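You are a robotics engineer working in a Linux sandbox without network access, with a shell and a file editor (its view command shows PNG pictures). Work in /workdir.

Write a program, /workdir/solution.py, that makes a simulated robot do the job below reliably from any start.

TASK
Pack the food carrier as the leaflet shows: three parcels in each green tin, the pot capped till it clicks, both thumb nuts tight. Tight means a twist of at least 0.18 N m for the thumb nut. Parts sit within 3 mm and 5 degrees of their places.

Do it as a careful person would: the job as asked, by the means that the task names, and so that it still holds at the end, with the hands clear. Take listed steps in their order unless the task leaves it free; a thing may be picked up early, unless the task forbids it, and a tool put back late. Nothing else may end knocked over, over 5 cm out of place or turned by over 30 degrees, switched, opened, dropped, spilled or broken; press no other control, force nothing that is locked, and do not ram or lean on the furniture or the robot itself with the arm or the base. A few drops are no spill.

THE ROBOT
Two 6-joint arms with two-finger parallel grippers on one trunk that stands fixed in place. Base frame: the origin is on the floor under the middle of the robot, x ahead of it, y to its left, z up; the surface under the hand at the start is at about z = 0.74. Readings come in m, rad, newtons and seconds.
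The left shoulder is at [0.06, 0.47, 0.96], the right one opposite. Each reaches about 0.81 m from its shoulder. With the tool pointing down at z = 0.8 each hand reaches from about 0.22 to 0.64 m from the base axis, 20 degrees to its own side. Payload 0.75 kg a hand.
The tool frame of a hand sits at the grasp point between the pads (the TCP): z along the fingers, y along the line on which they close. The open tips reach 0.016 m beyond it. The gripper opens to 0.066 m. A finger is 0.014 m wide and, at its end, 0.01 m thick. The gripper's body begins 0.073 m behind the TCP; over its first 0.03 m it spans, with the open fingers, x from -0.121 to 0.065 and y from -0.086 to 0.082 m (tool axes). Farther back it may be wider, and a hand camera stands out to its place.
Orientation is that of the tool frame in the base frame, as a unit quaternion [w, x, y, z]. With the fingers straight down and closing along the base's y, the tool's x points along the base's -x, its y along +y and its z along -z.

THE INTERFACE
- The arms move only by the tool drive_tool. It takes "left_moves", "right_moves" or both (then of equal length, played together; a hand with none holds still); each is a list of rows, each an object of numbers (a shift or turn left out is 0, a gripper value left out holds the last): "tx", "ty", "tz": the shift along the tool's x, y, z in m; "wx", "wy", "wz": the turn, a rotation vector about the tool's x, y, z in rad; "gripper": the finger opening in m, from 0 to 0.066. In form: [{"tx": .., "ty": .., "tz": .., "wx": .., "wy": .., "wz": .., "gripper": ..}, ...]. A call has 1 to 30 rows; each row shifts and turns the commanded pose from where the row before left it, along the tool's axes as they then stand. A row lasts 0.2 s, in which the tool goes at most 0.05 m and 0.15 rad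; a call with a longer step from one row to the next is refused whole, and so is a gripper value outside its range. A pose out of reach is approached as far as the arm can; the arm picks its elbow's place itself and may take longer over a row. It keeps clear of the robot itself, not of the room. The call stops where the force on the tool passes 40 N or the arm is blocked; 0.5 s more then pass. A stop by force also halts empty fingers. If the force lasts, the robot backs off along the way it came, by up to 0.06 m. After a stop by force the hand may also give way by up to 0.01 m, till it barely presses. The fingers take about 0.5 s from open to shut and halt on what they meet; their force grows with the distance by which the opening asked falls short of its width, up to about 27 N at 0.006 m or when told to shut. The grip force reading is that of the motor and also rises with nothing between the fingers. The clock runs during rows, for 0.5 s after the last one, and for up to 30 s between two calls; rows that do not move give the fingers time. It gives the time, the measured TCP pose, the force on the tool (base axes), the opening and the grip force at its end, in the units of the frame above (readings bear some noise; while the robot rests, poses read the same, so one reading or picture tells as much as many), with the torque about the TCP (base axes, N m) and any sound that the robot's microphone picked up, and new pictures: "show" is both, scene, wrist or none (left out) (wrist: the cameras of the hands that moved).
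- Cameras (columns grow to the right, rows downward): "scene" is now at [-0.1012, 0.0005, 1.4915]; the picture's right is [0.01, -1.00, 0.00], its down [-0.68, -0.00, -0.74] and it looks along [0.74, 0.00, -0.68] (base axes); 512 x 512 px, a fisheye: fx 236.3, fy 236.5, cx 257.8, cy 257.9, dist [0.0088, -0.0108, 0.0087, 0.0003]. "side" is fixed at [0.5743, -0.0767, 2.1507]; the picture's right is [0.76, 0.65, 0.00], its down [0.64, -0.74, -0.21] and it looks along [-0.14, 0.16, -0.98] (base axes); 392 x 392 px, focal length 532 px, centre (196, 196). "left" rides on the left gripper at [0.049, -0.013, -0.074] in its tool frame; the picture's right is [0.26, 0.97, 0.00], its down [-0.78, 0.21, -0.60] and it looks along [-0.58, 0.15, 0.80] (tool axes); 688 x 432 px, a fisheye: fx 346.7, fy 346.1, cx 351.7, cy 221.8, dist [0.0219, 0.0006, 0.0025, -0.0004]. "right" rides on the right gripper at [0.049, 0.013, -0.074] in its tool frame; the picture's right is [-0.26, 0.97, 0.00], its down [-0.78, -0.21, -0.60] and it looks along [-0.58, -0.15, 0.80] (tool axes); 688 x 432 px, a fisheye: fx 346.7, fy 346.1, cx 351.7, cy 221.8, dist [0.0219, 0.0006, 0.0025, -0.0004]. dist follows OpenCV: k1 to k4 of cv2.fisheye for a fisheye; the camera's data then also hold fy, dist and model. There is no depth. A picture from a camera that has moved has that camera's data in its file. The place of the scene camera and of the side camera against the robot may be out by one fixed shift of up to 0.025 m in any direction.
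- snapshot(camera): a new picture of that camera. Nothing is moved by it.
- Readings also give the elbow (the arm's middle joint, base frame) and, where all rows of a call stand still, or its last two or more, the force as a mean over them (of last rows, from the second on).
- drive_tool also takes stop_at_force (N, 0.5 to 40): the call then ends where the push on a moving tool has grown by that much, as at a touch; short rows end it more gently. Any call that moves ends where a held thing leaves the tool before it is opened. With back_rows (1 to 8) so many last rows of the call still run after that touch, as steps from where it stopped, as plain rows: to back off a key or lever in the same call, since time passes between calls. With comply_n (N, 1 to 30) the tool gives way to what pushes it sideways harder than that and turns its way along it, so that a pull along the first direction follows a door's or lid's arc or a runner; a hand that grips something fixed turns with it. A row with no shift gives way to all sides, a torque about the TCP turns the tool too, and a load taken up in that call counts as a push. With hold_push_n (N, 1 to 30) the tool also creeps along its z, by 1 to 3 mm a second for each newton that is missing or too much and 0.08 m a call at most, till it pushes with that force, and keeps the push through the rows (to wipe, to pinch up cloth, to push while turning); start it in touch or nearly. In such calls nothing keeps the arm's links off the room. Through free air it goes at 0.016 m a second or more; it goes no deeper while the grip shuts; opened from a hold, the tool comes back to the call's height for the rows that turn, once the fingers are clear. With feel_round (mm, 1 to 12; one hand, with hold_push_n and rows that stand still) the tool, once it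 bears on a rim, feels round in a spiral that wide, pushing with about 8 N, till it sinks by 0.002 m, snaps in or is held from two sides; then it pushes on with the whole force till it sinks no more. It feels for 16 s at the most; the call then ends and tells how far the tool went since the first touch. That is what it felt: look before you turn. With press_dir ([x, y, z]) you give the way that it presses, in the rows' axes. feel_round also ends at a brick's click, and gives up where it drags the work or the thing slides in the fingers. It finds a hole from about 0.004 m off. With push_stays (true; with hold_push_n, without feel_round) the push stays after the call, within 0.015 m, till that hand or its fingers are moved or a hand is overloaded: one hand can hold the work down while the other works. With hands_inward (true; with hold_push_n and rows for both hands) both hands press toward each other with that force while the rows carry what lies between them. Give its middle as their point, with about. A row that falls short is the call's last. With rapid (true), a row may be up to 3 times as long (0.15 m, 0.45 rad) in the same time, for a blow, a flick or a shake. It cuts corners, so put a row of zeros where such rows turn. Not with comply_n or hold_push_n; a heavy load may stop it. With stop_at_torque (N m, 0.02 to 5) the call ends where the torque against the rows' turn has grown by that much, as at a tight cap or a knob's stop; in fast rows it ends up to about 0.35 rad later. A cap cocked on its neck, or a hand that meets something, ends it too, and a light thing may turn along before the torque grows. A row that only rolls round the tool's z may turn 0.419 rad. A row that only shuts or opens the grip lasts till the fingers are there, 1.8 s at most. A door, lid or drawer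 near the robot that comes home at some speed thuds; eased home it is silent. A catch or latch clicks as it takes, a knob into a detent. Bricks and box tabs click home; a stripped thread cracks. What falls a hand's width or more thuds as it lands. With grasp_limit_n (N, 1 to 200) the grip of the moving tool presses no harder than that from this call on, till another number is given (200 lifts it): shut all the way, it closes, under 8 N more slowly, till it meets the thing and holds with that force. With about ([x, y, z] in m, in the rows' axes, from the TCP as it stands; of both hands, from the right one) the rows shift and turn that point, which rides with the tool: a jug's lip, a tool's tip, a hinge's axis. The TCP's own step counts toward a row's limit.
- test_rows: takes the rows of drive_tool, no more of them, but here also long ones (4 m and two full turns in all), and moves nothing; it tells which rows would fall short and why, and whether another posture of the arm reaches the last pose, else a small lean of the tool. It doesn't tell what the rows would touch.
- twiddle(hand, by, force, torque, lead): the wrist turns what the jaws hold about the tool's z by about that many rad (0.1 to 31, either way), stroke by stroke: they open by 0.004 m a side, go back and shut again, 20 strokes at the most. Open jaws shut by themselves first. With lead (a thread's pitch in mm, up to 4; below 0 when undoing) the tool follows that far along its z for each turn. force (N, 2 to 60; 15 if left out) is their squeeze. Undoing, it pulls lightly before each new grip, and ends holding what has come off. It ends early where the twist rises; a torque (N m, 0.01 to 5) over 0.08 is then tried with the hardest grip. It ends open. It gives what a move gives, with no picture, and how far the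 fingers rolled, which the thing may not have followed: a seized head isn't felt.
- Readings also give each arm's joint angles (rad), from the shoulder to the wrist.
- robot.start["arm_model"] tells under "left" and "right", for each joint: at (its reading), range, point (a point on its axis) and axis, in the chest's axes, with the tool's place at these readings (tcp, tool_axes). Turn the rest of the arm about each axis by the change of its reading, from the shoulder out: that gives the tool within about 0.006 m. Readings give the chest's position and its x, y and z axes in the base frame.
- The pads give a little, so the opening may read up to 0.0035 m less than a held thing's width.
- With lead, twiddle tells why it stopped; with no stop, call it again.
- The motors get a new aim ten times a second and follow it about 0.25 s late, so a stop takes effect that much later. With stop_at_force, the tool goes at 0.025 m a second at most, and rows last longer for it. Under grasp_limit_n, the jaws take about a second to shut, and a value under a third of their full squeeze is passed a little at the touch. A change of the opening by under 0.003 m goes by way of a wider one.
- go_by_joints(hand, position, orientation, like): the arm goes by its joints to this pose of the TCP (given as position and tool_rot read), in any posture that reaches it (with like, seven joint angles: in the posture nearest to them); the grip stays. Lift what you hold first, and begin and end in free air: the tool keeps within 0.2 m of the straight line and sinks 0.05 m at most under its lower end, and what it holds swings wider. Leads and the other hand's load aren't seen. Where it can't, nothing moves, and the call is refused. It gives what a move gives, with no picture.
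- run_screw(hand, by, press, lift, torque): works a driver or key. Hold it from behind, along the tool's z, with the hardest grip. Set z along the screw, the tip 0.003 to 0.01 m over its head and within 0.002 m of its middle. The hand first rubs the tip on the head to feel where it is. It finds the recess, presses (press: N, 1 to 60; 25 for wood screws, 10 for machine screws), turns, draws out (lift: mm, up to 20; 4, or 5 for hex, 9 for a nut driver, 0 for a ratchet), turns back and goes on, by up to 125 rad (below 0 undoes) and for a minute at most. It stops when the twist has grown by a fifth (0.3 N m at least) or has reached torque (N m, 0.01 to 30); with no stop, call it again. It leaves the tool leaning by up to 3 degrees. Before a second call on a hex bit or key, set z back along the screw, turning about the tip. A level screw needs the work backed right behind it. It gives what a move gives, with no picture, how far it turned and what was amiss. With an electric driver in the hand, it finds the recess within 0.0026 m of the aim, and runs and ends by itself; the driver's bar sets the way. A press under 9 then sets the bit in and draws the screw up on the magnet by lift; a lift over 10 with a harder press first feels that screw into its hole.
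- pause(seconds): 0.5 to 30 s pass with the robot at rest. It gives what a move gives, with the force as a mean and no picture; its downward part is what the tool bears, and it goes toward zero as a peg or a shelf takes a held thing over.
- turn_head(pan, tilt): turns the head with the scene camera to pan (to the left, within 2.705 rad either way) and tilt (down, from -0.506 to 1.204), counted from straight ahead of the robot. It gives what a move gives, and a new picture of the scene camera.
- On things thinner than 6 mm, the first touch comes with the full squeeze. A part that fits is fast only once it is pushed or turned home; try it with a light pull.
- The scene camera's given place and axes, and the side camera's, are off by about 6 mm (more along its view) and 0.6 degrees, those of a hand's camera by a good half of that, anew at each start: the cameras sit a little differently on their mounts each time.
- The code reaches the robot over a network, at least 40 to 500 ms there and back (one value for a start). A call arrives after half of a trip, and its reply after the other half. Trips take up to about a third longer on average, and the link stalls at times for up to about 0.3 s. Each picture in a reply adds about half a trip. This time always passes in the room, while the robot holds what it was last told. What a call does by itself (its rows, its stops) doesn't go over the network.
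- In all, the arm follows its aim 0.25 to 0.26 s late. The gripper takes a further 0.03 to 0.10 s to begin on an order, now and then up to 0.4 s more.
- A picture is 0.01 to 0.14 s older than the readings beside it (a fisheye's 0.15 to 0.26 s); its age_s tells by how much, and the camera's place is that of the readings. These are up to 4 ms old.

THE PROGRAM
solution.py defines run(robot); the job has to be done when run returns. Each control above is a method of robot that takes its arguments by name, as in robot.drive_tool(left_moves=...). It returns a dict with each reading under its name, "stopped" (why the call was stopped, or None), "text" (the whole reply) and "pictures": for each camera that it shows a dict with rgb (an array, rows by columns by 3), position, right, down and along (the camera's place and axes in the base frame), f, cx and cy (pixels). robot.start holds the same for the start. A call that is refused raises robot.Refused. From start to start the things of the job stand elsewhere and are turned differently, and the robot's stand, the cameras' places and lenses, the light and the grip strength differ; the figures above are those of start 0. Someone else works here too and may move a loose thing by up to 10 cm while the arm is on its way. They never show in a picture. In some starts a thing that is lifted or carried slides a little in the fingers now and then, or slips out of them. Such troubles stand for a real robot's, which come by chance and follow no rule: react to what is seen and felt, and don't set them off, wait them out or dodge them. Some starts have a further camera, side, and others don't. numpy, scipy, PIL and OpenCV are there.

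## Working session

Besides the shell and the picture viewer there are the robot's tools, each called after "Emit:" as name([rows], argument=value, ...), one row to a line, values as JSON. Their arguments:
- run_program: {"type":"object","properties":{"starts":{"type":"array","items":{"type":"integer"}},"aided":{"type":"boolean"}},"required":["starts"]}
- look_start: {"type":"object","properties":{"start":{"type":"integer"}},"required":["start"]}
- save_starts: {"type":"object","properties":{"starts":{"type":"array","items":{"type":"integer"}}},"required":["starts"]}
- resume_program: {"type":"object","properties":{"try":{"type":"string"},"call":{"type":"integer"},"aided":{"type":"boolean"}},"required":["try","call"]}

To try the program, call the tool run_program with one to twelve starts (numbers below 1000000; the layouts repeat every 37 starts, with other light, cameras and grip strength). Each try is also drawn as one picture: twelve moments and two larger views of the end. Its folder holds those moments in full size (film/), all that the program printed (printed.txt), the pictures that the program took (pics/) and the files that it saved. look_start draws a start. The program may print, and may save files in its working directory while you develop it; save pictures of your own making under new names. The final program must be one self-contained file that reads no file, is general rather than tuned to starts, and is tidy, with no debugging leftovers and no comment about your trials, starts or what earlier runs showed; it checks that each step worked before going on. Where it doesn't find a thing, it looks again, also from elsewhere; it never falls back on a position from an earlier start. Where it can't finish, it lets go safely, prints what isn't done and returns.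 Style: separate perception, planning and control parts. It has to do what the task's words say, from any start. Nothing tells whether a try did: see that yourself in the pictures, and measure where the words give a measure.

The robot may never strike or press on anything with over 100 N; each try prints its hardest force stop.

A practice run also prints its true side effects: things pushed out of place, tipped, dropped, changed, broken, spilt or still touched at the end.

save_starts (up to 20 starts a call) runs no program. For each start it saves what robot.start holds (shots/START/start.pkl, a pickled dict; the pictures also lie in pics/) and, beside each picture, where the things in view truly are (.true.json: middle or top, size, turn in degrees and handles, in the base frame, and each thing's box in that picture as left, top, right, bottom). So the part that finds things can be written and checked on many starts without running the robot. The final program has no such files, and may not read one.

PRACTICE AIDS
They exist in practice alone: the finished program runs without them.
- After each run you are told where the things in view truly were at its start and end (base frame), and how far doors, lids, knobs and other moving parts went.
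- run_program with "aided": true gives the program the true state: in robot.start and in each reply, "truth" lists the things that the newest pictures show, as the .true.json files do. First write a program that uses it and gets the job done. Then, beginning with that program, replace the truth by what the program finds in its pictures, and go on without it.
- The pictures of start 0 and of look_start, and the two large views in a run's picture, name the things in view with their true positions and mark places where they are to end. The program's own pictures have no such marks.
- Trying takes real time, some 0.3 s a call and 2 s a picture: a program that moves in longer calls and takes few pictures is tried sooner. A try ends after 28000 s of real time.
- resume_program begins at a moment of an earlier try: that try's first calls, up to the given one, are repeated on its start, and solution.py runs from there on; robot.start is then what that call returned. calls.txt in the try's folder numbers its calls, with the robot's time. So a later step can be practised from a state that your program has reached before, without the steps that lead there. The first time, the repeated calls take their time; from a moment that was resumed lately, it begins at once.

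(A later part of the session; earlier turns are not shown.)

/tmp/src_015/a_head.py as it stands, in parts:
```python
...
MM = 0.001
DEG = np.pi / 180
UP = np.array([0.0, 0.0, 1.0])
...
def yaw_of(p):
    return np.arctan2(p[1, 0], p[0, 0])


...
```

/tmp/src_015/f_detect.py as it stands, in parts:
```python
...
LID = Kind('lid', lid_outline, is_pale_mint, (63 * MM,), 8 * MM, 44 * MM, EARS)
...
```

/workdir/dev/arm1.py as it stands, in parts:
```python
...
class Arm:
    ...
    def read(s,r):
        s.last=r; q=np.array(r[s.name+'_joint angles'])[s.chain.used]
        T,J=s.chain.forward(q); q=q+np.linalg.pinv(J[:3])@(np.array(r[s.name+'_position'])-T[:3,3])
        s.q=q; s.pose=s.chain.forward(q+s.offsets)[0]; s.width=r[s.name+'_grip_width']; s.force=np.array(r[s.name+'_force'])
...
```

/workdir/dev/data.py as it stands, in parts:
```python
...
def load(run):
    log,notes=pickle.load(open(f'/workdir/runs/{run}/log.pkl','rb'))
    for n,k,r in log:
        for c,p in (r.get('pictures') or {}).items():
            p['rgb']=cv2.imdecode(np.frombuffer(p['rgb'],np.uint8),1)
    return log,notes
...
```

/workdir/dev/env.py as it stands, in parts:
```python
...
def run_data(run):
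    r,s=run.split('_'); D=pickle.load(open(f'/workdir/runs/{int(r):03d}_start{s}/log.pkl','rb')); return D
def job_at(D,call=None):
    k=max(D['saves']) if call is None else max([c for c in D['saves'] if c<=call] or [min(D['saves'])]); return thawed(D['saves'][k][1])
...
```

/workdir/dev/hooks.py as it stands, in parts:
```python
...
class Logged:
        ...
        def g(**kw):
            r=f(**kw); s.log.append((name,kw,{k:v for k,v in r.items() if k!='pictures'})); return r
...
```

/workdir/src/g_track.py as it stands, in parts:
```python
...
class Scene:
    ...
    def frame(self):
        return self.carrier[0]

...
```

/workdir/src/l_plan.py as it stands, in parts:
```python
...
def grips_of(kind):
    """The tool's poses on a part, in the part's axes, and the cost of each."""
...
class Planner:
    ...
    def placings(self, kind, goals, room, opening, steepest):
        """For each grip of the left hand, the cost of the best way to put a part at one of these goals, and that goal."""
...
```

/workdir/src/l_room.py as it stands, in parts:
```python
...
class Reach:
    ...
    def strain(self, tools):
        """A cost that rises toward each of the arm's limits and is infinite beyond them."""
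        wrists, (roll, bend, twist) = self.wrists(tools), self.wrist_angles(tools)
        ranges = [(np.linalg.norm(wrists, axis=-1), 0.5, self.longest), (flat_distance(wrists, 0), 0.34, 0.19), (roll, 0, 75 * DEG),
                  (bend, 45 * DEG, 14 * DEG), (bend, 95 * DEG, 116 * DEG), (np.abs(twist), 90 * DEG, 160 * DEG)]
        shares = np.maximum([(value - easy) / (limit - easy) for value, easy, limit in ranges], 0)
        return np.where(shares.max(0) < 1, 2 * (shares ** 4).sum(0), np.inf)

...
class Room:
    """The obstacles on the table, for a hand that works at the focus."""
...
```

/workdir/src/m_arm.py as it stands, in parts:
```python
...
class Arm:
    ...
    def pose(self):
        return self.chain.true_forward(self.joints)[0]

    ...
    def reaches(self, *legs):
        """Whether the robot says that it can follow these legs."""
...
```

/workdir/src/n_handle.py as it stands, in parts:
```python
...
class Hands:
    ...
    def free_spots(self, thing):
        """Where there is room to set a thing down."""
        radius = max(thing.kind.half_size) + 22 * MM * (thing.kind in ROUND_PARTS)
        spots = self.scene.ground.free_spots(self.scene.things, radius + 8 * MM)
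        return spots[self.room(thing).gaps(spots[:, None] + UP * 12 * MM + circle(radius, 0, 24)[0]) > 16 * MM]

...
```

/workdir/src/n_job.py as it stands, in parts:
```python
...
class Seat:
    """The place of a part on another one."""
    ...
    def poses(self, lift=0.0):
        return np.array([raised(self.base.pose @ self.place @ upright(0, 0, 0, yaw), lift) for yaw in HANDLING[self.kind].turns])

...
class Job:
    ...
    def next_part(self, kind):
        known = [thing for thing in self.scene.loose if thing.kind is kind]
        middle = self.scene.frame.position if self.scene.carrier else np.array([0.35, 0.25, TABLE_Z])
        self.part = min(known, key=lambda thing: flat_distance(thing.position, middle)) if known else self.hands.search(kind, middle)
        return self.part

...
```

```bash
cd /workdir && cat src/n_handle.py src/n_handle2.py
```

```text
# ======================================================================================
# Control: looking, picking up and putting down
# ======================================================================================

# Poses of the tool for the survey and for waiting: x, y, z, and yaw and pitch in degrees.
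SURVEY_VIEWS = {
    'left': [(0.32, 0.15, 1.02, 0, -10), (0.42, 0.05, 0.97, 80, 0), (0.48, 0.30, 0.97, 90, 0), (0.34, 0.45, 1.02, 0, -15),
             (0.46, 0.62, 0.97, -80, 0), (0.46, 0.36, 1.0, -150, 0), (0.32, 0.40, 0.96, -80, 0)],
    'right': [(0.33, -0.30, 1.02, 0, -15), (0.48, -0.25, 0.97, 10, 0), (0.48, -0.25, 0.97, 90, 0), (0.32, -0.22, 0.97, 90, 0),
              (0.32, -0.03, 0.97, 75, 10), (0.32, -0.03, 1.02, 0, -10), (0.44, -0.10, 0.98, -70, 0)],
}
WAITING = {'left': (0.33, 0.5, 1.03, 0, 0), 'right': (0.3, -0.35, 1.03, 0, 0)}


def tool_at(x, y, z, yaw, pitch):
    return tool_down((x, y, z), yaw * DEG, pitch * DEG)


class Hands:
    """Both arms, of which one works while the other waits, and the thing that it holds."""

    def __init__(self, robot, scene):
        self.arms = {name: Arm(robot, name) for name in ('left', 'right')}
        self.planner = Planner({name: arm.camera for name, arm in self.arms.items()})
        self.scene, self.arm = scene, self.arms['right']
        self.held, self.grip = None, None

    def room(self, without=None, focus=None):
        return Room(self.scene.ground, [thing for thing in self.scene.things if thing is not without], focus)

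    def free_spots(self, thing):
        """Where there is room to set a thing down."""
        radius = max(thing.kind.half_size) + 22 * MM * (thing.kind in ROUND_PARTS)
        spots = self.scene.ground.free_spots(self.scene.things, radius + 8 * MM)
        return spots[self.room(thing).gaps(spots[:, None] + UP * 12 * MM + circle(radius, 0, 24)[0]) > 16 * MM]

    def use(self, name):
        if self.arm.name != name:
            self.travel(tool_at(*WAITING[self.arm.name]))
            self.arm = self.arms[name]

    def check(self):
        if self.held:
            self.held.pose = self.arm.pose @ inverse(self.grip)
        if self.arm.stopped:
            raise Trouble(f'the {self.arm.name} arm {self.arm.stopped}')

    def move(self, goal, **options):
        self.arm.move(goal, **options)
        self.check()

    def lower(self, goal, tolerance=1.5 * MM):
        """Goes slowly down to a pose, and makes up for what the arm falls short of its height."""
        self.move(goal, pace=0.25)
        if tolerance < abs(self.arm.pose[2, 3] - goal[2, 3]) < 6 * MM:
            self.arm.rebase()
            self.move(goal, pace=0.1)
        if self.arm.pose[2, 3] - goal[2, 3] > 3.5 * MM:
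            raise Trouble(f'something is in the way of the {self.arm.name} hand')

    def settle(self, goal, tolerance):
        """Brings the tool onto a pose that it is near. Each try comes slowly from above, so that the joints lag alike."""
        for _ in range(5):
            self.arm.rebase()
            error = difference(self.arm.pose, goal)
            if np.hypot(*error[:2]) + 0.03 * np.linalg.norm(error[3:]) < tolerance:
                break
            self.arm.move(raised(goal, 4 * MM), goal, pace=0.1)
            self.check()
        self.arm.rebase()

    def legs_to(self, goal, opening=0.0, carried=None):
        """A way to a pose that is clear of all that is known; what is carried is given as a thing and its grip."""
        body, (thing, grip) = hand_points(self.arm.name, round(max(self.arm.opening, opening), 3)), carried or (self.held, self.grip)
        if thing:
            body = np.vstack([body, apply(inverse(grip), foot_points(thing.kind))])
        return route(self.planner.reaches[self.arm.name], self.room(thing), body, self.arm.aimed, goal)

    def travel(self, goal, opening=None):
        arm, legs = self.arm, self.legs_to(goal, opening or 0.0)
        if not arm.reaches(*legs):
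            raise Trouble(f'the {arm.name} arm cannot go there')
        arm.follow(*legs, opening=opening)
        self.check()
        arm.rebase()

    def look_from(self, view):
        if view is None:
            raise Trouble('there is no place to look from')
        self.travel(view, WIDEST_OPENING)
        return self.arm.look()

    def look_at(self, point, distance, yaw, aside=18 * DEG):
        return self.look_from(self.planner.view(self.arm.name, self.room(), point, distance, yaw, aside))

    def survey(self):
        survey = Survey([arm.camera for arm in self.arms.values()])
        for name, views in SURVEY_VIEWS.items():
            self.use(name)
            for view in views:
                survey.add(self.look_from(tool_at(*view)))
                for arm in self.arms.values():
                    arm.rebase()
        self.scene.chart(survey)

    def search(self, kind, near):
        """Finds a thing: first round the point where it was last known, then all over the table."""
        names = sorted(self.arms, key=lambda name: flat_distance(self.arms[name].chain.shoulder, near) - 0.15 * (name == self.arm.name))
        spot, outward = np.r_[near[:2], self.scene.level(kind, near)], self.planner.reaches[names[0]].outward(near)
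        views = [(names[0], self.planner.view(names[0], self.room(), spot, 0.3, outward + swing * DEG)) for swing in (0, 80, -80)]
        views += [(name, tool_at(*view)) for name in names for view in SURVEY_VIEWS[name]]
        for name, view in views:
            if view is not None:
                self.use(name)
                thing = self.scene.discover(self.look_from(view), kind, near)
                if thing:
                    note_thing('found', thing)  #dev
                    return thing
        raise Missing(f'no {kind.name} can be found')

    def inspect(self):
        """A picture of the carrier from above, by which its pose is brought up to date."""
        self.use('left')
        for swing, distance in ((0, 0.15), (0, 0.24), (60 * DEG, 0.24)):
            frame = self.scene.frame
            outward = self.planner.reaches['left'].outward(frame.position)
            yaw = outward + wrapped(yaw_of(frame.pose) + np.pi / 2 + swing - outward, np.pi)
            picture = self.look_at(frame.position + UP * S.rod_z, distance, yaw, 17 * DEG)
            if self.scene.follow_carrier(picture):
                note_thing('frame', frame)  #dev
                return picture
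        raise Trouble('the carrier is not where it was')

    def pick_up(self, thing, grip):
        arm, way, large = self.arm, HANDLING[thing.kind], thing.kind in ROUND_PARTS
        tool, above = thing.pose @ grip, thing.kind.height - way.tips + 10 * MM
        if large:
            picture = self.look_at(thing.position + UP * thing.kind.level, 0.25, np.arctan2(-tool[0, 1], tool[1, 1]), 20 * DEG)
        else:
            picture = self.look_from(raised(tool, 60 * MM))
        if not refit(picture, [thing], spread_of(5, 0.3, 0.1, 5)):
            raise Trouble(f'the {thing.kind.name} is not where it was')
        note_thing('seen', thing)  #dev
        if large:
            self.travel(raised(thing.pose @ grip, above), way.opening)
        else:
            self.move(raised(thing.pose @ grip, above), pace=0.6, opening=way.opening)
        if not refit(arm.look(), [thing], spread_of(2, 0.3, 0.1, 0.3 if large else 2), least=0.15):
            raise Trouble(f'the {thing.kind.name} is not where it was')
        note_thing('near', thing)  #dev
        self.settle(raised(thing.pose @ grip, above), 2 * MM)
        self.lower(thing.pose @ grip, min(0.7 * way.tips, 2 * MM))
        arm.grip(0.0, grasp_limit_n=way.force)
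        if not way.widths[0] < arm.opening < way.widths[1]:
            raise Trouble(f'the fingers missed the {thing.kind.name}')
        self.held, self.grip = thing, inverse(thing.pose) @ arm.pose
        self.move(raised(thing.pose @ grip, 35 * MM), pace=0.5)
        self.measure_held()

    def measure_held(self):
        """Finds how the thing sits in the fingers. Returns the picture, with what it hides marked."""
        arm, thing = self.arm, self.held
        picture, thing.pose = arm.look(), arm.pose @ inverse(self.grip)
        pad = apply(arm.pose, (PAD_X, 0, FINGERTIP_Z - 4 * MM))
        if not any(refit(picture, [thing], spread_of(1.0, 2, 4, 4) * slack, pad, reaches=(8, 5, 3, 3), least=0.12, rough=rough)
                   for slack, rough in ((1, (24, 12, 6)), (3, (60, 40, 24, 12, 6)))):
            raise Trouble(f'the {thing.kind.name} has shifted in the fingers')
        self.grip = inverse(thing.pose) @ arm.pose
        note_thing('held', thing)  #dev
        outline = foot_points(thing.kind)
        picture.hide(apply(thing.pose, np.vstack([outline, outline + UP * thing.kind.level])))
        return picture

    def let_go(self, play=12 * MM):
        self.check()
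        self.arm.grip(min(self.arm.opening + play, WIDEST_OPENING))
        self.held = None
        self.arm.rebase()
        self.move(raised(self.arm.pose, 45 * MM), pace=0.5)

    def set_down(self, rest):
        thing = self.held
        self.travel(raised(rest @ self.grip, 20 * MM))
        self.measure_held()
        self.move(rest @ self.grip, pace=0.25)
        self.let_go()
        thing.pose = upright(*thing.position[:2], rest[2, 3], yaw_of(thing.pose))

    def press(self, point):
        """Presses ever harder on a point with shut fingertips. Returns whether something snapped in."""
        arm = self.arm
        tool = tool_down(point + UP * FINGERTIP_Z, self.planner.reaches[arm.name].outward(point)) @ pose((-PAD_X, 0, 0))
        self.travel(raised(tool, 12 * MM), 0.0)
        self.settle(raised(tool, 12 * MM), 1.5 * MM)
        for depth in np.array([4, 7, 10, 13]) * MM:
            arm.move(raised(tool, -depth), pace=0.15)
            snapped = any(sound in arm.text for sound in ('snap', 'click'))
            if snapped or arm.stopped:
                break
        self.move(raised(tool, 40 * MM), pace=0.4)
        return snapped

    def choose(self, thing, transfers):
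        """The first of these transfers whose poses the robot says that it reaches."""
        for transfer in transfers:
            self.use(transfer.arm)
            if all(self.arm.reaches(*self.legs_to(placed @ transfer.grip, carried=(thing, transfer.grip))) for placed in (thing.pose, transfer.goal)):
                return transfer
        raise Trouble(f'the {thing.kind.name} is out of reach')

    def fetch(self, thing, placings):
        """Gets a thing into the left hand, by way of the right one if need be. Returns the goal that suits the grip."""
        for _ in range(4):
            transfer = self.choose(thing, self.planner.transfers(thing, placings, self.room(thing, thing.position), self.free_spots(thing)))
            note('plan', thing.kind.name, transfer.arm, 'relay' if transfer.is_relay else 'direct', transfer.cost, 'tilt', tilt_of(transfer.grip) / DEG, 'grip', transfer.grip[:3, 3] * 1e3, 'goal', transfer.goal[:3, 3] * 1e3)  #dev
            self.pick_up(thing, transfer.grip)
            if not transfer.is_relay:
                return transfer.goal
            self.set_down(transfer.goal)
        raise Trouble(f'the {thing.kind.name} could not be brought within reach')

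    def come_free(self):
        """Ends with an empty hand in free air, whatever went wrong. A thing that is still held is set down."""
        arm, thing = self.arm, self.held
        arm.hold_still()
        if thing and arm.opening > HANDLING[thing.kind].widths[0]:
            rest = self.planner.resting_place(arm.name, thing, self.grip, self.room(thing), self.free_spots(thing))
            self.move(raised(arm.pose, 10 * MM), pace=0.3)
            self.set_down(rest)
        else:
            self.held = None
            if arm.opening > 1 * MM and arm.squeeze > 5:
                arm.grip(min(arm.opening + 6 * MM, WIDEST_OPENING))
            self.move(self.planner.reaches[arm.name].drawn_in(raised(arm.pose, 50 * MM)[None])[0], pace=0.5)


# ======================================================================================
# Control: turning a nut
# ======================================================================================

class Spanner:
    """Turns a nut that stands on its rod, by strokes of the wrist alone. The fingertips stay above the lid."""

    SWING, MOST_STROKES = 2.6, 14
    SNUG, TIGHT = 0.12, 0.25

    def __init__(self, hands, nut):
        self.hands, self.arm, self.nut, self.frame = hands, hands.arm, nut, hands.scene.frame

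    @property
    def height(self):
        return self.nut.position[2] - self.frame.position[2]

    @property
    def grip_point(self):
        return np.r_[self.nut.position[:2], self.frame.position[2] + max(self.height + 5 * MM, OVER_LID_Z)]

    def find_nut(self):
        if not refit(self.arm.look(), [self.nut], spread_of(2, 1.5, 0.2, 1)):
            raise Trouble('the thumb nut is not on its rod')
        note_thing('nut', self.nut, self.height * 1e3)  #dev

    def approach(self):
        def above(height):
            return tool_down(self.grip_point + UP * (FINGERTIP_Z + height), outward)

        outward = self.hands.planner.reaches[self.arm.name].outward(self.nut.position)
        self.hands.travel(above(25 * MM), 38 * MM)
        self.find_nut()
        self.hands.settle(above(20 * MM), 1.5 * MM)
        self.hands.lower(above(2 * MM))

    def centre(self):
        off = self.grip_point - apply(self.arm.pose, (0, 0, FINGERTIP_Z))
        if np.linalg.norm(off) > 0.7 * MM:
            self.arm.trim(0.8 * off)

    def wind_back(self):
        self.arm.grip(32 * MM)
        self.centre()
        self.arm.roll_to(self.SWING)
        self.hands.check()
        self.find_nut()
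        self.centre()

    def stroke(self, angle, force, torque, step):
        """Grips and turns. Returns whether the twist has grown by this torque."""
        arm = self.arm
        arm.grip(0.0, grasp_limit_n=force)
        if arm.opening < HANDLING[NUT].widths[0]:
            raise Trouble('the fingers missed the thumb nut')
        arm.roll_to(max(arm.aim[5] - angle, -self.SWING), step, stop_at_torque=torque)
        note('   j6', float(arm.joints[5] / DEG), 'tq', float(arm.twist * 1e3), 'sq', arm.squeeze, truths('thumb nut', 'carrier frame', 'carrier lid'))  #dev
        if 'torque' in (arm.stopped or ''):
            return True
        self.hands.check()
        return False

    def run_down(self, height):
        """Turns the nut till it is down at this height over the frame's foot, or snug."""
        for _ in range(self.MOST_STROKES):
            self.wind_back()
            angle = 2 * np.pi * (self.height - height) / THREAD_PITCH
            if angle < 1.5 or self.stroke(angle, 20, self.SNUG, 0.2):
                return
        raise Trouble('the thumb nut does not go down')

    def tighten(self):
        for _ in range(4):
            self.wind_back()
            if self.stroke(2.0, 200, self.TIGHT, 0.07):
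                return
        raise Trouble('the thumb nut does not get tight')

    def leave(self):
        self.arm.hold_still()
        self.hands.let_go()
```

```bash
cd /workdir && cat src/n_job.py; cat dev/hooks.py; cat bx.sh
```

```text
# ======================================================================================
# The job
# ======================================================================================

@dataclass
class Seat:
    """The place of a part on another one."""
    kind: Kind
    base: Thing
    place: np.ndarray

    def poses(self, lift=0.0):
        return np.array([raised(self.base.pose @ self.place @ upright(0, 0, 0, yaw), lift) for yaw in HANDLING[self.kind].turns])

    def misfit(self, thing):
        """The step from the seat to where the thing is."""
        steps = [difference(thing.pose, seated) for seated in self.poses()]
        step = min(steps, key=lambda step: abs(step[5]))
        return step if len(steps) == 2 else step * (1, 1, 1, 1, 1, 0)

    def has(self, thing, shift, angle):
        step = self.misfit(thing)
        return np.linalg.norm(step[:3]) < shift and np.linalg.norm(step[3:]) < angle


class Job:
    TRIES = 6

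    def __init__(self, robot):
        self.scene = Scene()
        self.hands = Hands(robot, self.scene)
        self.part, self.done = None, 0

    def next_part(self, kind):
        known = [thing for thing in self.scene.loose if thing.kind is kind]
        middle = self.scene.frame.position if self.scene.carrier else np.array([0.35, 0.25, TABLE_Z])
        self.part = min(known, key=lambda thing: flat_distance(thing.position, middle)) if known else self.hands.search(kind, middle)
        return self.part

    def bring(self, thing, seat, lift, height, opening, steepest=np.pi):
        """Fetches a part and holds it this high over its seat. Returns the place that it will be put in."""
        room = Room(self.scene.ground, self.scene.tiers if thing.kind not in ROUND_PARTS else [self.scene.frame], seat.base.position)
        goal = self.hands.fetch(thing, self.hands.planner.placings(thing.kind, seat.poses(lift), room, opening, steepest))
        self.hands.travel(raised(goal @ self.hands.grip, height))
        return inverse(seat.base.pose) @ goal

    def aim(self, seat, place, height, tolerance):
        """Looks at the held part and at the carrier below it, and lines them up at this height."""
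        hands, scene = self.hands, self.scene
        picture = hands.measure_held()
        refit(picture, scene.carrier, spread_of(1.0, 0.1, 0.01, 0.01), shown=scene.tiers[-1:] + scene.tiers[:-1][:1], least=0.08, reaches=(6, 3, 3))
        note_thing('base', seat.base)  #dev
        above = raised(seat.base.pose @ place @ hands.grip, height)
        hands.move(above, pace=0.25)
        hands.settle(above, tolerance)

    def review(self, thing, seat, spread):
        """Looks where a part has ended."""
        thing.pose = min(seat.poses(), key=lambda seated: abs(difference(thing.pose, seated)[5]))
        picture = self.hands.inspect()
        if not refit(picture, [thing], spread):
            raise Trouble(f'the {thing.kind.name} is not in its place')
        if thing.kind in ROUND_PARTS:
            self.scene.follow_rods(picture)
        note_thing('packed', thing, md(seat.misfit(thing)))  #dev

    def take_frame(self):
        self.scene.pack(self.next_part(FRAME))
        self.hands.inspect()

    def stack(self, kind):
        hands, frame, z = self.hands, self.scene.frame, self.scene.next_tier_height
        thing, seat = self.next_part(kind), Seat(kind, frame, pose(UP * z))
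        if not seat.has(thing, 3 * MM, 4 * DEG):
            touch = S.rod_z - z - (0 if kind is LID else S.ear_z - 6 * MM)
            place = self.bring(thing, seat, 0, touch + (20 if kind is LID else 32) * MM, 20 * MM)
            self.aim(seat, place, touch + 12 * MM, 2 * MM)
            for attempt in range(4):
                self.aim(seat, place, touch + 10 * MM, 0.9 * MM)
                tool, before = frame.pose @ place @ hands.grip, hands.grip
                hands.move(raised(tool, touch + 2 * MM), pace=0.2)
                shares = np.linspace(0, 1, 25)[1:]
                radii = attempt * 1 * MM * np.minimum(1, 4 * np.minimum(shares, 1 - shares))
                hands.arm.follow([shifted(tool, heading(4 * np.pi * share) * radius + UP * (touch + 2 * MM - 9 * MM * share)) for share, radius in zip(shares, radii)], pace=0.05)
                hands.check()
                hands.measure_held()
                moved = difference(inverse(hands.grip), inverse(before))
                ears = apply(thing.pose, [(side * S.rod_x, 0, 0) for side in (-1, 1)])[:, 2] - (frame.position[2] + z + touch)
                note('threaded', attempt, md(moved), ears * 1e3)  #dev
                if ears.max() < -3.5 * MM and np.linalg.norm(moved[3:5]) < 2 * DEG:
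                    break
                hands.move(raised(tool, touch + 14 * MM), pace=0.3)
            else:
                raise Trouble('no thread')
            hands.move(raised(frame.pose @ place @ hands.grip, 8 * MM), pace=0.5)
            hands.arm.rebase()
            hands.move(raised(frame.pose @ place @ hands.grip, 0.5 * MM), pace=0.2)
            hands.let_go(16 * MM)
            self.review(thing, seat, spread_of(2, 1, 0.5, 2))
        self.scene.pack(thing)

    def lay_parcel(self, lane):
        hands, tin = self.hands, self.scene.tiers[-1]
        thing, seat = self.next_part(PARCEL), Seat(PARCEL, tin, pose((0, lane * LANE_PITCH, TIN_FLOOR_Z)))
        if not seat.has(thing, 10 * MM, 15 * DEG):
            drop = 12.5 * MM if lane else 6 * MM if len(self.scene.tiers) == 2 else 3 * MM
            place = self.bring(thing, seat, drop, 45 * MM - drop, 32 * MM)
            self.aim(seat, place, 12 * MM, 2 * MM)
            self.aim(seat, place, 8 * MM, 1 * MM)
            hands.lower(tin.pose @ place @ hands.grip)
            hands.let_go(4 * MM)
            self.review(thing, seat, spread_of(3, 0.3, 0.3, 4))
        self.scene.pack(thing)

    def seat_pot(self):
        hands, tin = self.hands, self.scene.tiers[-1]
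        thing, seat = self.next_part(POT), Seat(POT, tin, pose(UP * TIN_FLOOR_Z))
        if not seat.has(thing, 2.5 * MM, 4 * DEG):
            place = self.bring(thing, seat, 0.5 * MM, 45 * MM, 57 * MM, 21 * DEG)
            self.aim(seat, place, 18 * MM, 2 * MM)
            self.aim(seat, place, 14 * MM, 0.9 * MM)
            hands.arm.move(tin.pose @ place @ hands.grip, pace=0.2)
            hands.measure_held()
            hands.let_go(10 * MM)
            self.review(thing, seat, spread_of(3, 2, 1, 1))
        self.scene.pack(thing)

    def cap_pot(self):
        hands, pot = self.hands, self.scene.carrier[-1]
        thing, seat = self.next_part(CAP), Seat(CAP, pot, pose(UP * CAP_SEAT_Z))
        if not seat.has(thing, 4 * MM, 8 * DEG):
            place = self.bring(thing, seat, 0, 40 * MM, 64 * MM, 21 * DEG)
            self.aim(seat, place, 20 * MM, 2 * MM)
            self.aim(seat, place, 16 * MM, 0.9 * MM)
            checkpoint('cap over', self)  #dev
            hands.move(raised(pot.pose @ place @ hands.grip, 3 * MM), pace=0.15)
            hands.let_go(10 * MM)
            self.review(thing, seat, spread_of(3, 3, 3, 1))
        clicked = hands.press(apply(thing.pose, UP * CAP.height))
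        self.review(thing, seat, spread_of(3, 3, 3, 1))
        if not clicked:
            raise Trouble('the cap did not click')
        self.scene.pack(thing)

    def start_nut(self, side, height):
        """Puts a nut on a rod and turns it down to this height."""
        hands, frame = self.hands, self.scene.frame
        thing, seat = self.next_part(NUT), Seat(NUT, frame, pose((side * S.rod_x, 0, NUT_START_Z)))
        if seat.has(thing, 7 * MM, 10 * DEG):
            spanner = Spanner(hands, thing)
            spanner.approach()
        else:
            place = self.bring(thing, seat, 0, 41 * MM, 36 * MM, 1 * DEG)
            self.aim(seat, place, 38 * MM, 2 * MM)
            self.aim(seat, place, 11 * MM, 0.7 * MM)
            checkpoint('nut over', self)  #dev
            hands.move(raised(frame.pose @ place @ hands.grip, -1.5 * MM), pace=0.1)
            hands.measure_held()
            if not seat.has(thing, 2.5 * MM, 6 * DEG):
                raise Trouble('the thumb nut did not go onto its rod')
            spanner, hands.held = Spanner(hands, thing), None
            hands.arm.rebase()
            spanner.stroke(np.pi, 20, spanner.SNUG, 0.3)
        spanner.run_down(height)
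        spanner.leave()
        thing.pose = frame.pose @ pose((side * S.rod_x, 0, spanner.height))
        self.scene.pack(thing)
        hands.inspect()

    def tighten(self, side):
        hands, frame = self.hands, self.scene.frame
        thing = min((thing for thing in self.scene.carrier if thing.kind is NUT), key=lambda nut: -side * apply(inverse(frame.pose), nut.position)[0])
        spanner = Spanner(hands, thing)
        spanner.approach()
        if spanner.height > NUT_SEAT_Z + 1 * MM:
            spanner.run_down(NUT_SEAT_Z - 5 * MM)
        checkpoint('snug', self)  #dev
        spanner.tighten()
        checkpoint('tight', self)  #dev
        spanner.leave()
        thing.pose = frame.pose @ pose((side * S.rod_x, 0, spanner.height))
        hands.inspect()

    def steps(self):
        parcels = [functools.partial(self.lay_parcel, lane) for lane in (0, -1, 1)]
        tin = functools.partial(self.stack, GREEN_TIN)
        return [self.take_frame, tin, *parcels, tin, *parcels, lambda: self.stack(SAUCE_TIN), self.seat_pot, self.cap_pot, lambda: self.stack(LID),
                lambda: self.start_nut(-1, NUT_SEAT_Z + 2.5 * MM), lambda: self.start_nut(1, NUT_SEAT_Z - 5 * MM), lambda: self.tighten(-1), lambda: self.tighten(1)]

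    def recover(self):
        """Frees the hand and finds the part in work anew."""
        self.hands.come_free()
        if self.part in self.scene.loose:
            self.scene.loose.remove(self.part)
            self.hands.search(self.part.kind, self.part.position)
        if self.scene.carrier and flat_distance(self.part.position, self.scene.frame.position) < 0.12:
            self.hands.inspect()

    def work(self, skip=()):
        for step in self.steps()[self.done:]:
            checkpoint(f'step {self.done}', self)  #dev
            for attempt in range(self.TRIES * (self.done not in skip)):
                try:
                    if attempt:
                        self.recover()
                    step()
                    break
                except Trouble as trouble:
                    note('TROUBLE', trouble)  #dev
                    if attempt == 3:
                        raise
            self.done += 1


def run(robot):
    job = Job(robot)
    job.hands.survey()
    job.work()

# ---- development hooks
import pickle, io, base64, zlib, time, traceback
np.set_printoptions(precision=1,suppress=True,linewidth=220)
class Dev: robot=None; lines=[]; pictures=[]; base=0; saves={}; t0=0
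class Logged:
    def __init__(s,robot): s._r=robot; s.start=robot.start; s.Refused=robot.Refused; s.log=[('start',{},robot.start)]
    def __getattr__(s,name):
        f=getattr(s._r,name)
        def g(**kw):
            r=f(**kw); s.log.append((name,kw,{k:v for k,v in r.items() if k!='pictures'})); return r
        return g
def calls(): return Dev.base+len(Dev.robot.log)-1 if Dev.robot else 0
def note(*a): Dev.lines.append(f'{calls():3d} '+' '.join(f'{x:.2f}' if isinstance(x,float) else str(x) for x in a))
def md(d): return np.asarray(d)/([MM]*3+[DEG]*3)
def note_move(a):
    extra=[l[:200] for l in odd_lines(a.text) if not l.startswith('stop')]
    note(' ',a.name[0],'p',a.pose[:3,3]*1e3,'e',md(difference(a.pose,a.aimed)),'F',a.force,'w',a.opening*1e3,a.stopped or '',*extra)
def note_picture(p): p.i=calls(); p.marks=[]; p.state=[]; Dev.pictures.append(p)
def note_fit(*sightings):
    for s in sightings:
        if getattr(s.picture,'state',None) is not None and s.thing: s.picture.state.append((s.thing.kind.name,s.thing.pose.copy()))
        if hasattr(s.picture,'marks'): s.picture.marks.append((s.picture.project(apply(s.placed,s.points)),(s.weights>0.25)&(np.abs(s.misses())<1.5),s.visible))
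def truth_of(kind,near):
    names={'carrier frame':FRAME,'ribbed tin':GREEN_TIN,'sauce tin':SAUCE_TIN,'carrier lid':LID,'steamed leaf parcel':PARCEL,'chilli paste pot':POT,'pot cap':CAP,'thumb nut':NUT}
    T=[r['truth'] for n,k,r in Dev.robot.log if r.get('truth')]
    c=[t for t in (T[-1] if T else []) if names.get(t['name']) is kind and np.linalg.norm(np.subtract(t['centre'],near))<0.09]
    return min(c,key=lambda t:np.linalg.norm(np.subtract(t['centre'],near))) if c else None
def note_thing(tag,th,*more):
    c=apply(th.pose,(0,0,th.kind.height/2)); t=truth_of(th.kind,c)
    e='' if t is None else f"err {(c-t['centre'])*1e3} yaw {wrapped(yaw_of(th.pose)/DEG-t['yaw'],180):.1f} truetilt {t['tilt']}"
    note(tag,th.kind.name,th.position*1e3,f'yaw {yaw_of(th.pose)/DEG:.1f} tilt {tilt_of(th.pose)/DEG:.1f}',e,*more)
class Saver(pickle.Pickler):
    def persistent_id(s,o):
        if isinstance(o,type) and globals().get(o.__name__) is o and o.__module__==Dev.__module__: return ('g',o.__name__)
        if isinstance(o,Kind): return ('k',o.name)
        if isinstance(o,Logged): return ('r','')
        if isinstance(o,Picture): return ('n','')
    def reducer_override(s,o):
        if type(o).__module__==Dev.__module__ and not isinstance(o,type) and hasattr(o,'__dict__'): return object.__new__,(type(o),),o.__dict__
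        return NotImplemented
class Loader(pickle.Unpickler):
    def persistent_load(s,p): return {'g':lambda:globals()[p[1]],'k':lambda:[k for k in KINDS if k.name==p[1]][0],'r':lambda:Dev.robot,'n':lambda:None}[p[0]]()
def frozen(o):
    b=io.BytesIO(); Saver(b).dump(o); return b.getvalue()
def thawed(b): return Loader(io.BytesIO(b)).load()
def checkpoint(name,job):
    Dev.saves[calls()]=(name,frozen(job)); note('== checkpoint',name,'t',Dev.robot.log[-1][2].get('time_s',''),'cpu',time.process_time()-Dev.t0)
def dump():
    open('notes.txt','w').write('\n'.join(Dev.lines)+'\n')
    pics=[dict(i=p.i,h='left' if p.camera.chain.shoulder[1]>0 else 'right',jpg=cv2.imencode('.png',p.rgb)[1].tobytes(),joints=p.joints,opening=p.opening,marks=p.marks,state=p.state,white=p.white) for p in Dev.pictures]
    pickle.dump(dict(pics=pics,saves=Dev.saves,log=[(n,k,{a:b for a,b in r.items() if a!='pictures'}) for n,k,r in Dev.robot.log],base=Dev.base),open('log.pkl','wb'))
real_run=globals().get('run')
def run(robot):
    Dev.robot=Logged(robot); Dev.t0=time.process_time()
    try: (globals().get('body') or real_run)(Dev.robot)
    except Exception: note(traceback.format_exc()); print(calls(),[l for l in Dev.lines if 'checkpoint' in l][-1:],traceback.format_exc().splitlines()[-1])
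    finally: dump()
def odd_lines(text):
    import re
    return [l for l in text.split('\n') if not re.match(r'(left|right)_(pos|tool|force|wrist|grip|finger|joint|elbow|mean)|time_s|chest|head pan|.*joints allow',l)]
def truths(*names):
    T=[r['truth'] for n,k,r in Dev.robot.log if r.get('truth')]
    return ' '.join(f"{t['name'][-3:]}{[round(x*1e3) for x in t['centre']]}y{t['yaw']:.0f}t{t['tilt']}" for t in (T[-1] if T else []) if t['name'] in names and t['centre'][2]>0.8)
#!/bin/bash
cd /workdir; cat src/a_head.py src/b_dims.py src/k_chain.py src/c_pictures.py src/d_outlines.py src/e_fit.py src/f_detect.py src/g_*.py $(ls src/l_*.py src/m_*.py src/n_*.py 2>/dev/null) dev/hooks.py "$@" > solution.py; python3 -c "import ast;ast.parse(open('/workdir/solution.py').read())"
```

```bash
cd /workdir && cat dev/env.py dev/held.py; cat pv.py rs.py; ls runs/023_start7; ls runs | tail -30; du -sh runs
```

```text
# loads the whole program offline
import glob,sys
__name__='prog'
for f in ['src/a_head.py','src/b_dims.py','src/k_chain.py','src/c_pictures.py','src/d_outlines.py','src/e_fit.py','src/f_detect.py']+sorted(glob.glob('/workdir/src/g_*.py'))+sorted(glob.glob('/workdir/src/[lmn]_*.py'))+['dev/hooks.py']:
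    import types; sys.modules.setdefault('prog',types.ModuleType('prog'))
    exec(compile(open(f if f[0]=='/' else '/workdir/'+f).read(),f,'exec'))
def run_data(run):
    r,s=run.split('_'); D=pickle.load(open(f'/workdir/runs/{int(r):03d}_start{s}/log.pkl','rb')); return D
def job_at(D,call=None):
    k=max(D['saves']) if call is None else max([c for c in D['saves'] if c<=call] or [min(D['saves'])]); return thawed(D['saves'][k][1])
def pic(D,job,i):
    p=min(D['pics'],key=lambda p:abs(p['i']-i)); P=Picture(getattr(job,'hands',job).arms[p['h']].camera,cv2.imdecode(np.frombuffer(p['jpg'],np.uint8),1),p['joints'],p['opening']); P.i=p['i']; P.marks=[]; P.state=p.get('state'); return P
def truth_at(D,i): return D['log'][i-D['base']][2].get('truth')
def sheet(ims,cols,name='a',sc=1):
    ims=list(ims); H=max(i.shape[0] for i in ims);W=max(i.shape[1] for i in ims)
    ims=[np.pad(i,((0,H-i.shape[0]),(0,W-i.shape[1]),(0,0))) for i in ims]
    while len(ims)%cols: ims.append(ims[0]*0)
    cv2.imwrite(f'/workdir/v/{name}.png',cv2.resize(np.vstack([np.hstack(ims[i:i+cols]) for i in range(0,len(ims),cols)]),None,fx=sc,fy=sc,interpolation=cv2.INTER_AREA))
def rect(P,placed,z,hx,hy,cell):
    x,y=np.mgrid[-hx:hx:cell,-hy:hy:cell]; c,_=P.sample(P.project(apply(placed,np.stack([x,y,0*x+z],-1)))); return np.clip(c*125,0,255).astype(np.uint8)[...,::-1].copy()
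def shown(P,sc=1,crop=None):
    im=np.clip(P.rgb/P.white*125,0,255).astype(np.uint8)[...,::-1]; x0,y0,x1,y1=crop or (0,0,688,432); im=cv2.resize(np.ascontiguousarray(im[y0:y1,x0:x1]),None,fx=sc,fy=sc,interpolation=cv2.INTER_CUBIC if sc>1 else cv2.INTER_AREA)
    for uv,ok,vis in P.marks:
        for u,o,v in zip(uv,ok,vis):
            if np.abs(u).max()<3000: cv2.circle(im,tuple(int(z) for z in (u-(x0,y0)+.5)*sc*4-2),5,(0,255,0) if o else (0,0,255) if v else (255,120,0),-1,shift=2)
    cv2.putText(im,str(P.i),(4,14),0,.5,(255,0,255)); return im
# held.py KIND runs : replays the held fits
exec(open('/workdir/dev/env.py').read())
import re
kind=globals()[sys.argv[1]]; rows=[]
for run in sys.argv[2:]:
    D=run_data(run); job=job_at(D,0); r,s=run.split('_'); grip=None; done=set()
    for line in open(f'/workdir/runs/{int(r):03d}_start{s}/notes.txt'):
        if re.match(r' *\d+ near ',line): grip=None
        m=re.match(r' *(\d+) (held '+kind.name+'|TROUBLE the '+kind.name+' has shifted)',line)
        if not m: continue
        i=int(m[1]); P=pic(D,job,i); tool=P.tool
        if grip is None: th=Thing(kind,[p for n,p in P.state if n==kind.name][0])
        else: th=Thing(kind,tool@inverse(grip))
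        pad=apply(tool,(PAD_X,0,FINGERTIP_Z-4*MM)); before=th.pose; Dev.lines=[]
        ok=refit(P,[th],spread_of(1,2,4,4),pad,reaches=(8,5,3,3),least=0.12,rough=(24,12,6))
        T=[t for t in truth_at(D,i) or [] if np.linalg.norm(np.array(t['centre'])-apply(th.pose,UP*kind.height/2))<0.015]
        sup=[float(x) for x in Dev.lines[-1].split()[-2:]]; d=md(difference(th.pose,before))
        if grip is not None: rows.append(np.r_[d,sup])
        if not ok or sup[1]<0.7 or np.abs(d[3:]).max()>2.5 or np.abs(d[:3]).max()>1.2: print(run,i,ok,d,sup,'tilt',round(tilt_of(th.pose)/DEG,1),[t['tilt'] for t in T])
        grip=inverse(th.pose)@tool
rows=np.array(rows); print(len(rows),np.round(rows[:,:6].std(0),2).tolist(),np.percentile(rows[:,7],[0,5,50]).tolist())
#!/usr/bin/env python3
# pv.py cols scale [crop=x0,y0,x1,y1] [raw] run:i,i,i ...
import sys,pickle,cv2,numpy as np,os,glob
cols,sc=int(sys.argv[1]),float(sys.argv[2]); crop=None; raw=False; ims=[]
if os.path.exists('v/a.png'): os.remove('v/a.png')
for a in sys.argv[3:]:
    if a.startswith('crop='): crop=[int(x) for x in a[5:].split(',')]; continue
    if a=='raw': raw=True; continue
    run,idx=a.split(':'); r,s=run.split('_'); D=pickle.load(open(glob.glob(f'runs/{int(r):03d}_start{s}')[0]+'/log.pkl','rb'))
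    for i in idx.split(','):
        p=min(D['pics'],key=lambda p:abs(p['i']-int(i)))
        im=cv2.imdecode(np.frombuffer(p['jpg'],np.uint8),1); im=np.clip(im/p['white']*125,0,255).astype(np.uint8)[...,::-1]
        x0,y0,x1,y1=crop or (0,0,688,432); im=cv2.resize(np.ascontiguousarray(im[y0:y1,x0:x1]),None,fx=sc,fy=sc,interpolation=cv2.INTER_CUBIC if sc>1 else cv2.INTER_AREA)
        for uv,ok,vis in ([] if raw else p['marks']):
            for u,o,v in zip(uv,ok,vis):
                if np.abs(u).max()<3000: cv2.circle(im,tuple(int(z) for z in (u-(x0,y0)+.5)*sc*4-2),5,(0,255,0) if o else (0,0,255) if v else (255,120,0),-1,shift=2)
        cv2.putText(im,f"{run}:{p['i']}",(4,14),0,.5,(255,0,255)); ims.append(im)
H=max(i.shape[0] for i in ims);W=max(i.shape[1] for i in ims); ims=[np.pad(i,((0,H-i.shape[0]),(0,W-i.shape[1]),(0,0))) for i in ims]
while len(ims)%cols: ims.append(ims[0]*0)
cv2.imwrite('v/a.png',np.vstack([np.hstack(ims[i:i+cols]) for i in range(0,len(ims),cols)]))
#!/usr/bin/env python3
# rs.py run:call [body file] : builds solution.py to resume from that checkpoint
import sys,pickle,base64,zlib,subprocess
run,call=sys.argv[1].split(':'); r,s=run.split('_'); D=pickle.load(open(f'/workdir/runs/{int(r):03d}_start{s}/log.pkl','rb'))
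if call not in map(str,D['saves']): print({k:v[0] for k,v in D['saves'].items()}); sys.exit()
blob=base64.b64encode(zlib.compress(D['saves'][int(call)][1])).decode()
body=open(sys.argv[2]).read() if len(sys.argv)>2 else 'def resumed(job): job.work()\n'
open('/tmp/res.py','w').write(f"\nDev.base={call}\ndef body(robot): resumed(thawed(zlib.decompress(base64.b64decode('{blob}'))))\n"+body)
subprocess.run(['/workdir/bx.sh','/tmp/res.py']); print(D['saves'][int(call)][0])
calls.txt
film
film.png
log.pkl
notes.txt
pics
printed.txt
solution.py
012_start7
013_start0
013_start13
013_start19
013_start7
014_start0
014_start13
014_start19
014_start4
015_start0
015_start13
015_start19
015_start4
016_start0
016_start13
017_start19
018_start0
018_start13
018_start19
018_start4
019_start0
020_start0
021_start0
022_start0
023_start10
023_start16
023_start2
023_start5
023_start7
023_start9
2.4G	runs
```

```bash
cd /workdir && df -h /workdir | tail -1; for r in 9 10 5 2; do echo "== $r"; grep -E "TROUBLE|plan|Error|Missing" runs/023_start$r/notes.txt | cut -c1-170 | tail -14; done
```

```text
/dev/vda        252G  4.1G   78G   5% /
== 9
299 plan parcel left direct 3.28 tilt 0.00 grip [-3.5  0.  22. ] goal [365.2 107.5 801.7]
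326 plan parcel right relay 6.28 tilt 5.00 grip [ 2.4  0.  22.2] goal [276.   0. 740.]
345 plan parcel left direct 3.31 tilt 10.00 grip [-5.5  0.  21.1] goal [296.2 101.8 801.9]
373 plan yellow tin left direct 1.29 tilt 15.00 grip [ 23.  -60.6  27.5] goal [330.7 105.7 822.2]
406 plan pot right relay 6.26 tilt 5.00 grip [ 1.7 -1.7 27.2] goal [264.  12. 740.]
426 plan pot left direct 1.72 tilt 10.00 grip [ 0.7 -1.2 27.4] goal [331.  105.1 828. ]
456 plan cap right relay 6.35 tilt 20.00 grip [-0.8 -0.2 19.3] goal [288. -12. 740.]
476 plan cap left direct 2.00 tilt 10.00 grip [-5.5  0.  17.3] goal [330.5 105.3 843.9]
509 TROUBLE the lid is out of reach
514 TROUBLE the lid is out of reach
519 TROUBLE the lid is out of reach
524 TROUBLE the lid is out of reach
    goal = self.hands.fetch(thing, self.hands.planner.placings(thing.kind, seat.poses(lift), room, opening, steepest))
    transfer = self.choose(thing, self.planner.transfers(thing, placings, self.room(thing, thing.position), self.free_spots(thing)))
== 10
 53 plan green tin left direct 0.44 tilt 5.00 grip [ 10.1 -63.9  28.6] goal [374.6 320.8 746.5]
 82 plan parcel left direct 5.90 tilt 12.99 grip [-7.4 -2.5 23.2] goal [375.2 320.6 757.7]
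108 plan parcel left direct 3.03 tilt 0.00 grip [-3.5  0.  22. ] goal [340.4 319.3 764.3]
135 plan parcel left direct 8.01 tilt 12.99 grip [-2.4  2.5 23.2] goal [406.8 321.3 764.1]
158 plan green tin left direct 0.28 tilt 5.00 grip [-10.1  63.9  28.6] goal [370.5 320.4 784.6]
186 plan parcel left direct 0.17 tilt 5.00 grip [ 4.5  0.  21.6] goal [371.4 319.8 792.8]
211 plan parcel left direct 8.49 tilt 32.10 grip [-9.   1.8 21.4] goal [406.4 321.1 802.2]
233 TROUBLE the parcel is out of reach
238 TROUBLE the parcel is out of reach
243 TROUBLE the parcel is out of reach
248 TROUBLE the parcel is out of reach
    goal = self.hands.fetch(thing, self.hands.planner.placings(thing.kind, seat.poses(lift), room, opening, steepest))
    transfer = self.choose(thing, self.planner.transfers(thing, placings, self.room(thing, thing.position), self.free_spots(thing)))
== 5
154 plan parcel right relay 6.01 tilt 10.00 grip [-1.4  0.  22.4] goal [312.  12. 744.]
173 plan parcel left direct 2.65 tilt 0.00 grip [-3.5  0.  22. ] goal [353.  256.4 763.7]
197 plan green tin left direct 0.06 tilt 0.00 grip [-9.1 63.9 29. ] goal [320.  250.8 784.1]
228 plan parcel right relay 3.38 tilt 0.00 grip [ 3.5  0.  22. ] goal [312.  12. 744.]
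247 plan parcel left direct 0.14 tilt 5.00 grip [ 4.5  0.  21.6] goal [320.  250.  792.5]
279 plan parcel right relay 5.73 tilt 5.00 grip [-4.5  0.  21.6] goal [312.   0. 744.]
287 TROUBLE the right arm stopped in row 7 (right hand): the held thing left the tool; the commanded pose is now the measured one
294 plan parcel right relay 5.73 tilt 0.00 grip [-3.5  0.  22. ] goal [312.   0. 744.]
313 plan parcel left direct 2.65 tilt 5.00 grip [-2.4  0.  22.2] goal [354.4 256.2 801.9]
327 TROUBLE the parcel has shifted in the fingers
340 plan parcel left direct 2.70 tilt 5.00 grip [-2.4  0.  22.2] goal [354.9 256.1 801.9]
355 TROUBLE the parcel has shifted in the fingers
368 plan parcel left direct 2.71 tilt 5.00 grip [-2.4  0.  22.2] goal [354.5 256.4 801.8]
382 TROUBLE the parcel has shifted in the fingers
== 2
 53 plan green tin left direct 0.39 tilt 0.00 grip [  9.1 -63.9  29. ] goal [387.  143.1 746.7]
 87 plan parcel left direct 5.62 tilt 12.99 grip [-7.4 -2.5 23.2] goal [387.8 143.8 758. ]
116 plan parcel left direct 8.70 tilt 12.99 grip [-2.4 -2.5 23.2] goal [352.8 146.5 764.7]
149 plan parcel right relay 7.42 tilt 5.00 grip [-2.6  0.  22.2] goal [372. -36. 744.]
169 plan parcel left direct 4.30 tilt 5.00 grip [-2.4  0.  22.2] goal [422.3 140.2 764.3]
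194 plan green tin left direct 0.17 tilt 5.00 grip [-10.1  63.9  28.6] goal [387.8 142.6 784.8]
225 plan parcel right relay 8.60 tilt 12.00 grip [ 3.5 -2.5 22.5] goal [372. -36. 744.]
244 plan parcel left direct 1.26 tilt 20.00 grip [-12.4   0.   19.8] goal [387.9 142.6 792.9]
275 plan parcel right relay 7.06 tilt 0.00 grip [ 3.5  0.  22. ] goal [372. -60. 744.]
294 plan parcel left direct 4.02 tilt 15.00 grip [-0.3  0.  22.4] goal [422.6 140.1 802.4]
326 TROUBLE the carrier is not where it was
359 TROUBLE the carrier is not where it was
370 TROUBLE the carrier is not where it was
381 TROUBLE the carrier is not where it was
```

```bash
cd /workdir && ls shots | head -50 | tr '\n' ' '; ls shots/9 shots/9/pics; python3 - <<'E'
import json,glob,numpy as np
rows={}
for s in range(37):
    T={}
    for f in glob.glob(f'shots/{s}/pics/*.true.json'):
        d=json.load(open(f)); d=d if isinstance(d,list) else d.get('things',d)
        for t in d: T[(t['name'],tuple(np.round(t['centre'],3)))]=t
    for (n,c),t in T.items(): rows.setdefault(n,[]).append((s,*c[:2],np.hypot(c[0]-.06,c[1]-.47),np.hypot(c[0]-.06,c[1]+.47)))
for n,r in rows.items():
    r=np.array(r); m=np.minimum(r[:,3],r[:,4]); k=np.argsort(-m)[:5]
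    print(n,len(r),'x',r[:,1].min(),r[:,1].max(),'y',r[:,2].min(),r[:,2].max(),'worst',[(int(r[i,0]),round(m[i],3)) for i in k])
E
```

```text
0 1 10 11 12 13 14 15 16 17 18 19 2 20 21 22 23 24 25 26 27 28 29 3 30 31 32 33 34 35 36 37 38 39 4 5 6 7 8 9 shots/9:
pics
start.pkl

shots/9/pics:
000_left.json
000_left.png
000_left.true.json
000_right.json
000_right.png
000_right.true.json
000_scene.json
000_scene.png
000_scene.true.json
000_side.json
000_side.png
000_side.true.json
carrier frame 37 x 0.258 0.396 y 0.107 0.356 worst [(2, np.float64(0.458)), (9, np.float64(0.449)), (32, np.float64(0.448)), (11, np.float64(0.442)), (28, np.float64(0.433))]
ribbed tin 74 x 0.261 0.672 y 0.347 0.657 worst [(11, np.float64(0.612)), (23, np.float64(0.595)), (12, np.float64(0.58)), (10, np.float64(0.572)), (32, np.float64(0.553))]
steamed leaf parcel 222 x 0.218 0.703 y -0.414 0.197 worst [(10, np.float64(0.725)), (15, np.float64(0.718)), (23, np.float64(0.712)), (15, np.float64(0.704)), (2, np.float64(0.675))]
sauce tin 37 x 0.436 0.572 y 0.138 0.4 worst [(11, np.float64(0.576)), (2, np.float64(0.576)), (4, np.float64(0.574)), (27, np.float64(0.564)), (28, np.float64(0.563))]
chilli paste pot 37 x 0.224 0.617 y -0.348 -0.059 worst [(0, np.float64(0.661)), (6, np.float64(0.603)), (29, np.float64(0.535)), (8, np.float64(0.511)), (7, np.float64(0.504))]
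carrier lid 37 x 0.465 0.586 y -0.075 0.166 worst [(2, np.float64(0.689)), (4, np.float64(0.689)), (11, np.float64(0.689)), (32, np.float64(0.689)), (27, np.float64(0.679))]
pot cap 37 x 0.257 0.693 y -0.364 -0.123 worst [(8, np.float64(0.667)), (9, np.float64(0.646)), (32, np.float64(0.633)), (4, np.float64(0.633)), (34, np.float64(0.571))]
thumb nut 74 x 0.214 0.705 y -0.4 0.114 worst [(3, np.float64(0.71)), (5, np.float64(0.703)), (23, np.float64(0.691)), (32, np.float64(0.691)), (15, np.float64(0.682))]
parcel tray 35 x 0.278 0.405 y -0.153 0.13 worst [(8, np.float64(0.572)), (12, np.float64(0.563)), (15, np.float64(0.551)), (23, np.float64(0.538)), (5, np.float64(0.535))]
press spindle 1 x 0.454 0.454 y -0.475 -0.475 worst [(7, np.float64(0.394))]
leaflet 1 x 0.651 0.651 y 0.17 0.17 worst [(26, np.float64(0.663))]
```

```bash
cd /workdir && export OMP_NUM_THREADS=1 OPENBLAS_NUM_THREADS=1 && cat > /tmp/p1.py <<'E'
exec(open('/workdir/dev/env.py').read())
for run in ('23_2','23_5','23_7','23_9','23_10','23_16','18_0','18_4','18_13','18_19'):
    D=run_data(run); job=job_at(D,60); g=job.scene.ground
    print(run,'leaflet',g.leaflet[:2,3]*1e3,round(yaw_of(g.leaflet)/DEG),'tray',g.tray[:2,3]*1e3,round(yaw_of(g.tray)/DEG))
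D=run_data('23_9'); job=job_at(D,509); h=job.hands; sc=job.scene
r=h.planner.reaches['left']; print(r.upper,r.fore,r.hand,r.longest,r.shoulder)
print([(t.kind.name,t.position*1e3,round(yaw_of(t.pose)/DEG)) for t in sc.loose],sc.frame.position,yaw_of(sc.frame.pose)/DEG)
thing=job.next_part(LID); seat=Seat(LID,sc.frame,pose(UP*sc.next_tier_height))
room=Room(sc.ground,[sc.frame],seat.base.position)
pl=h.planner.placings(LID,seat.poses(0),room,20*MM,np.pi); print('placings',np.sort(pl[0])[:10])
grips,costs=grips_of(LID)
for n in ('left','right'):
    s=h.planner.strain(n,thing.pose@grips); print(n,np.isfinite(s).sum(),np.sort(s+costs)[:5])
print('spots',len(h.free_spots(thing)), h.free_spots(thing)[:10])
E
python3 /tmp/p1.py
```

```text
23_2 leaflet [656. 116.] 0 tray [404. -72.] 90
23_5 leaflet [600. 172.] 0 tray [344. -20.] 90
23_7 leaflet [560. 268.] 0 tray [300.  44.] 90
23_9 leaflet [608.  68.] 0 tray [ 356. -156.] 90
23_10 leaflet [656. 272.] 0 tray [388.  60.] 84
23_16 leaflet [552. 120.] 0 tray [296. -60.] 84
18_0 leaflet [552. 224.] 0 tray [288.  44.] 90
18_4 leaflet [648. 124.] 0 tray [396. -68.] 90
18_13 leaflet [608. 220.] 0 tray [348.  32.] 90
18_19 leaflet [552. 168.] 0 tray [284. -16.] 90
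0.30584409427026693 0.3000343480336876 0.19973009287536017 0.5919432381309635 [0.1 0.5 1. ]
[('lid', array([540.3, -77.2, 739.9]), 90), ('thumb nut', array([ 533.2, -197.8,  740. ]), 21), ('thumb nut', array([ 387. , -392.6,  740. ]), 12)] [0.3 0.1 0.7] 95.10172456029497
placings [0.  0.  0.  0.  0.1 0.1 0.2 0.2 0.2 0.2]
left 8 [7.1 7.5 7.6 7.6 7.8]
right 73 [1.3 1.3 1.3 1.3 1.5]
spots 113 [[ 0.6 -0.4  0.7]
 [ 0.6 -0.4  0.7]
 [ 0.6 -0.2  0.7]
 [ 0.6 -0.2  0.7]
 [ 0.6 -0.4  0.7]
 [ 0.6 -0.4  0.7]
 [ 0.6 -0.4  0.7]
 [ 0.6 -0.4  0.7]
 [ 0.6 -0.4  0.7]
 [ 0.6 -0.3  0.7]]
```

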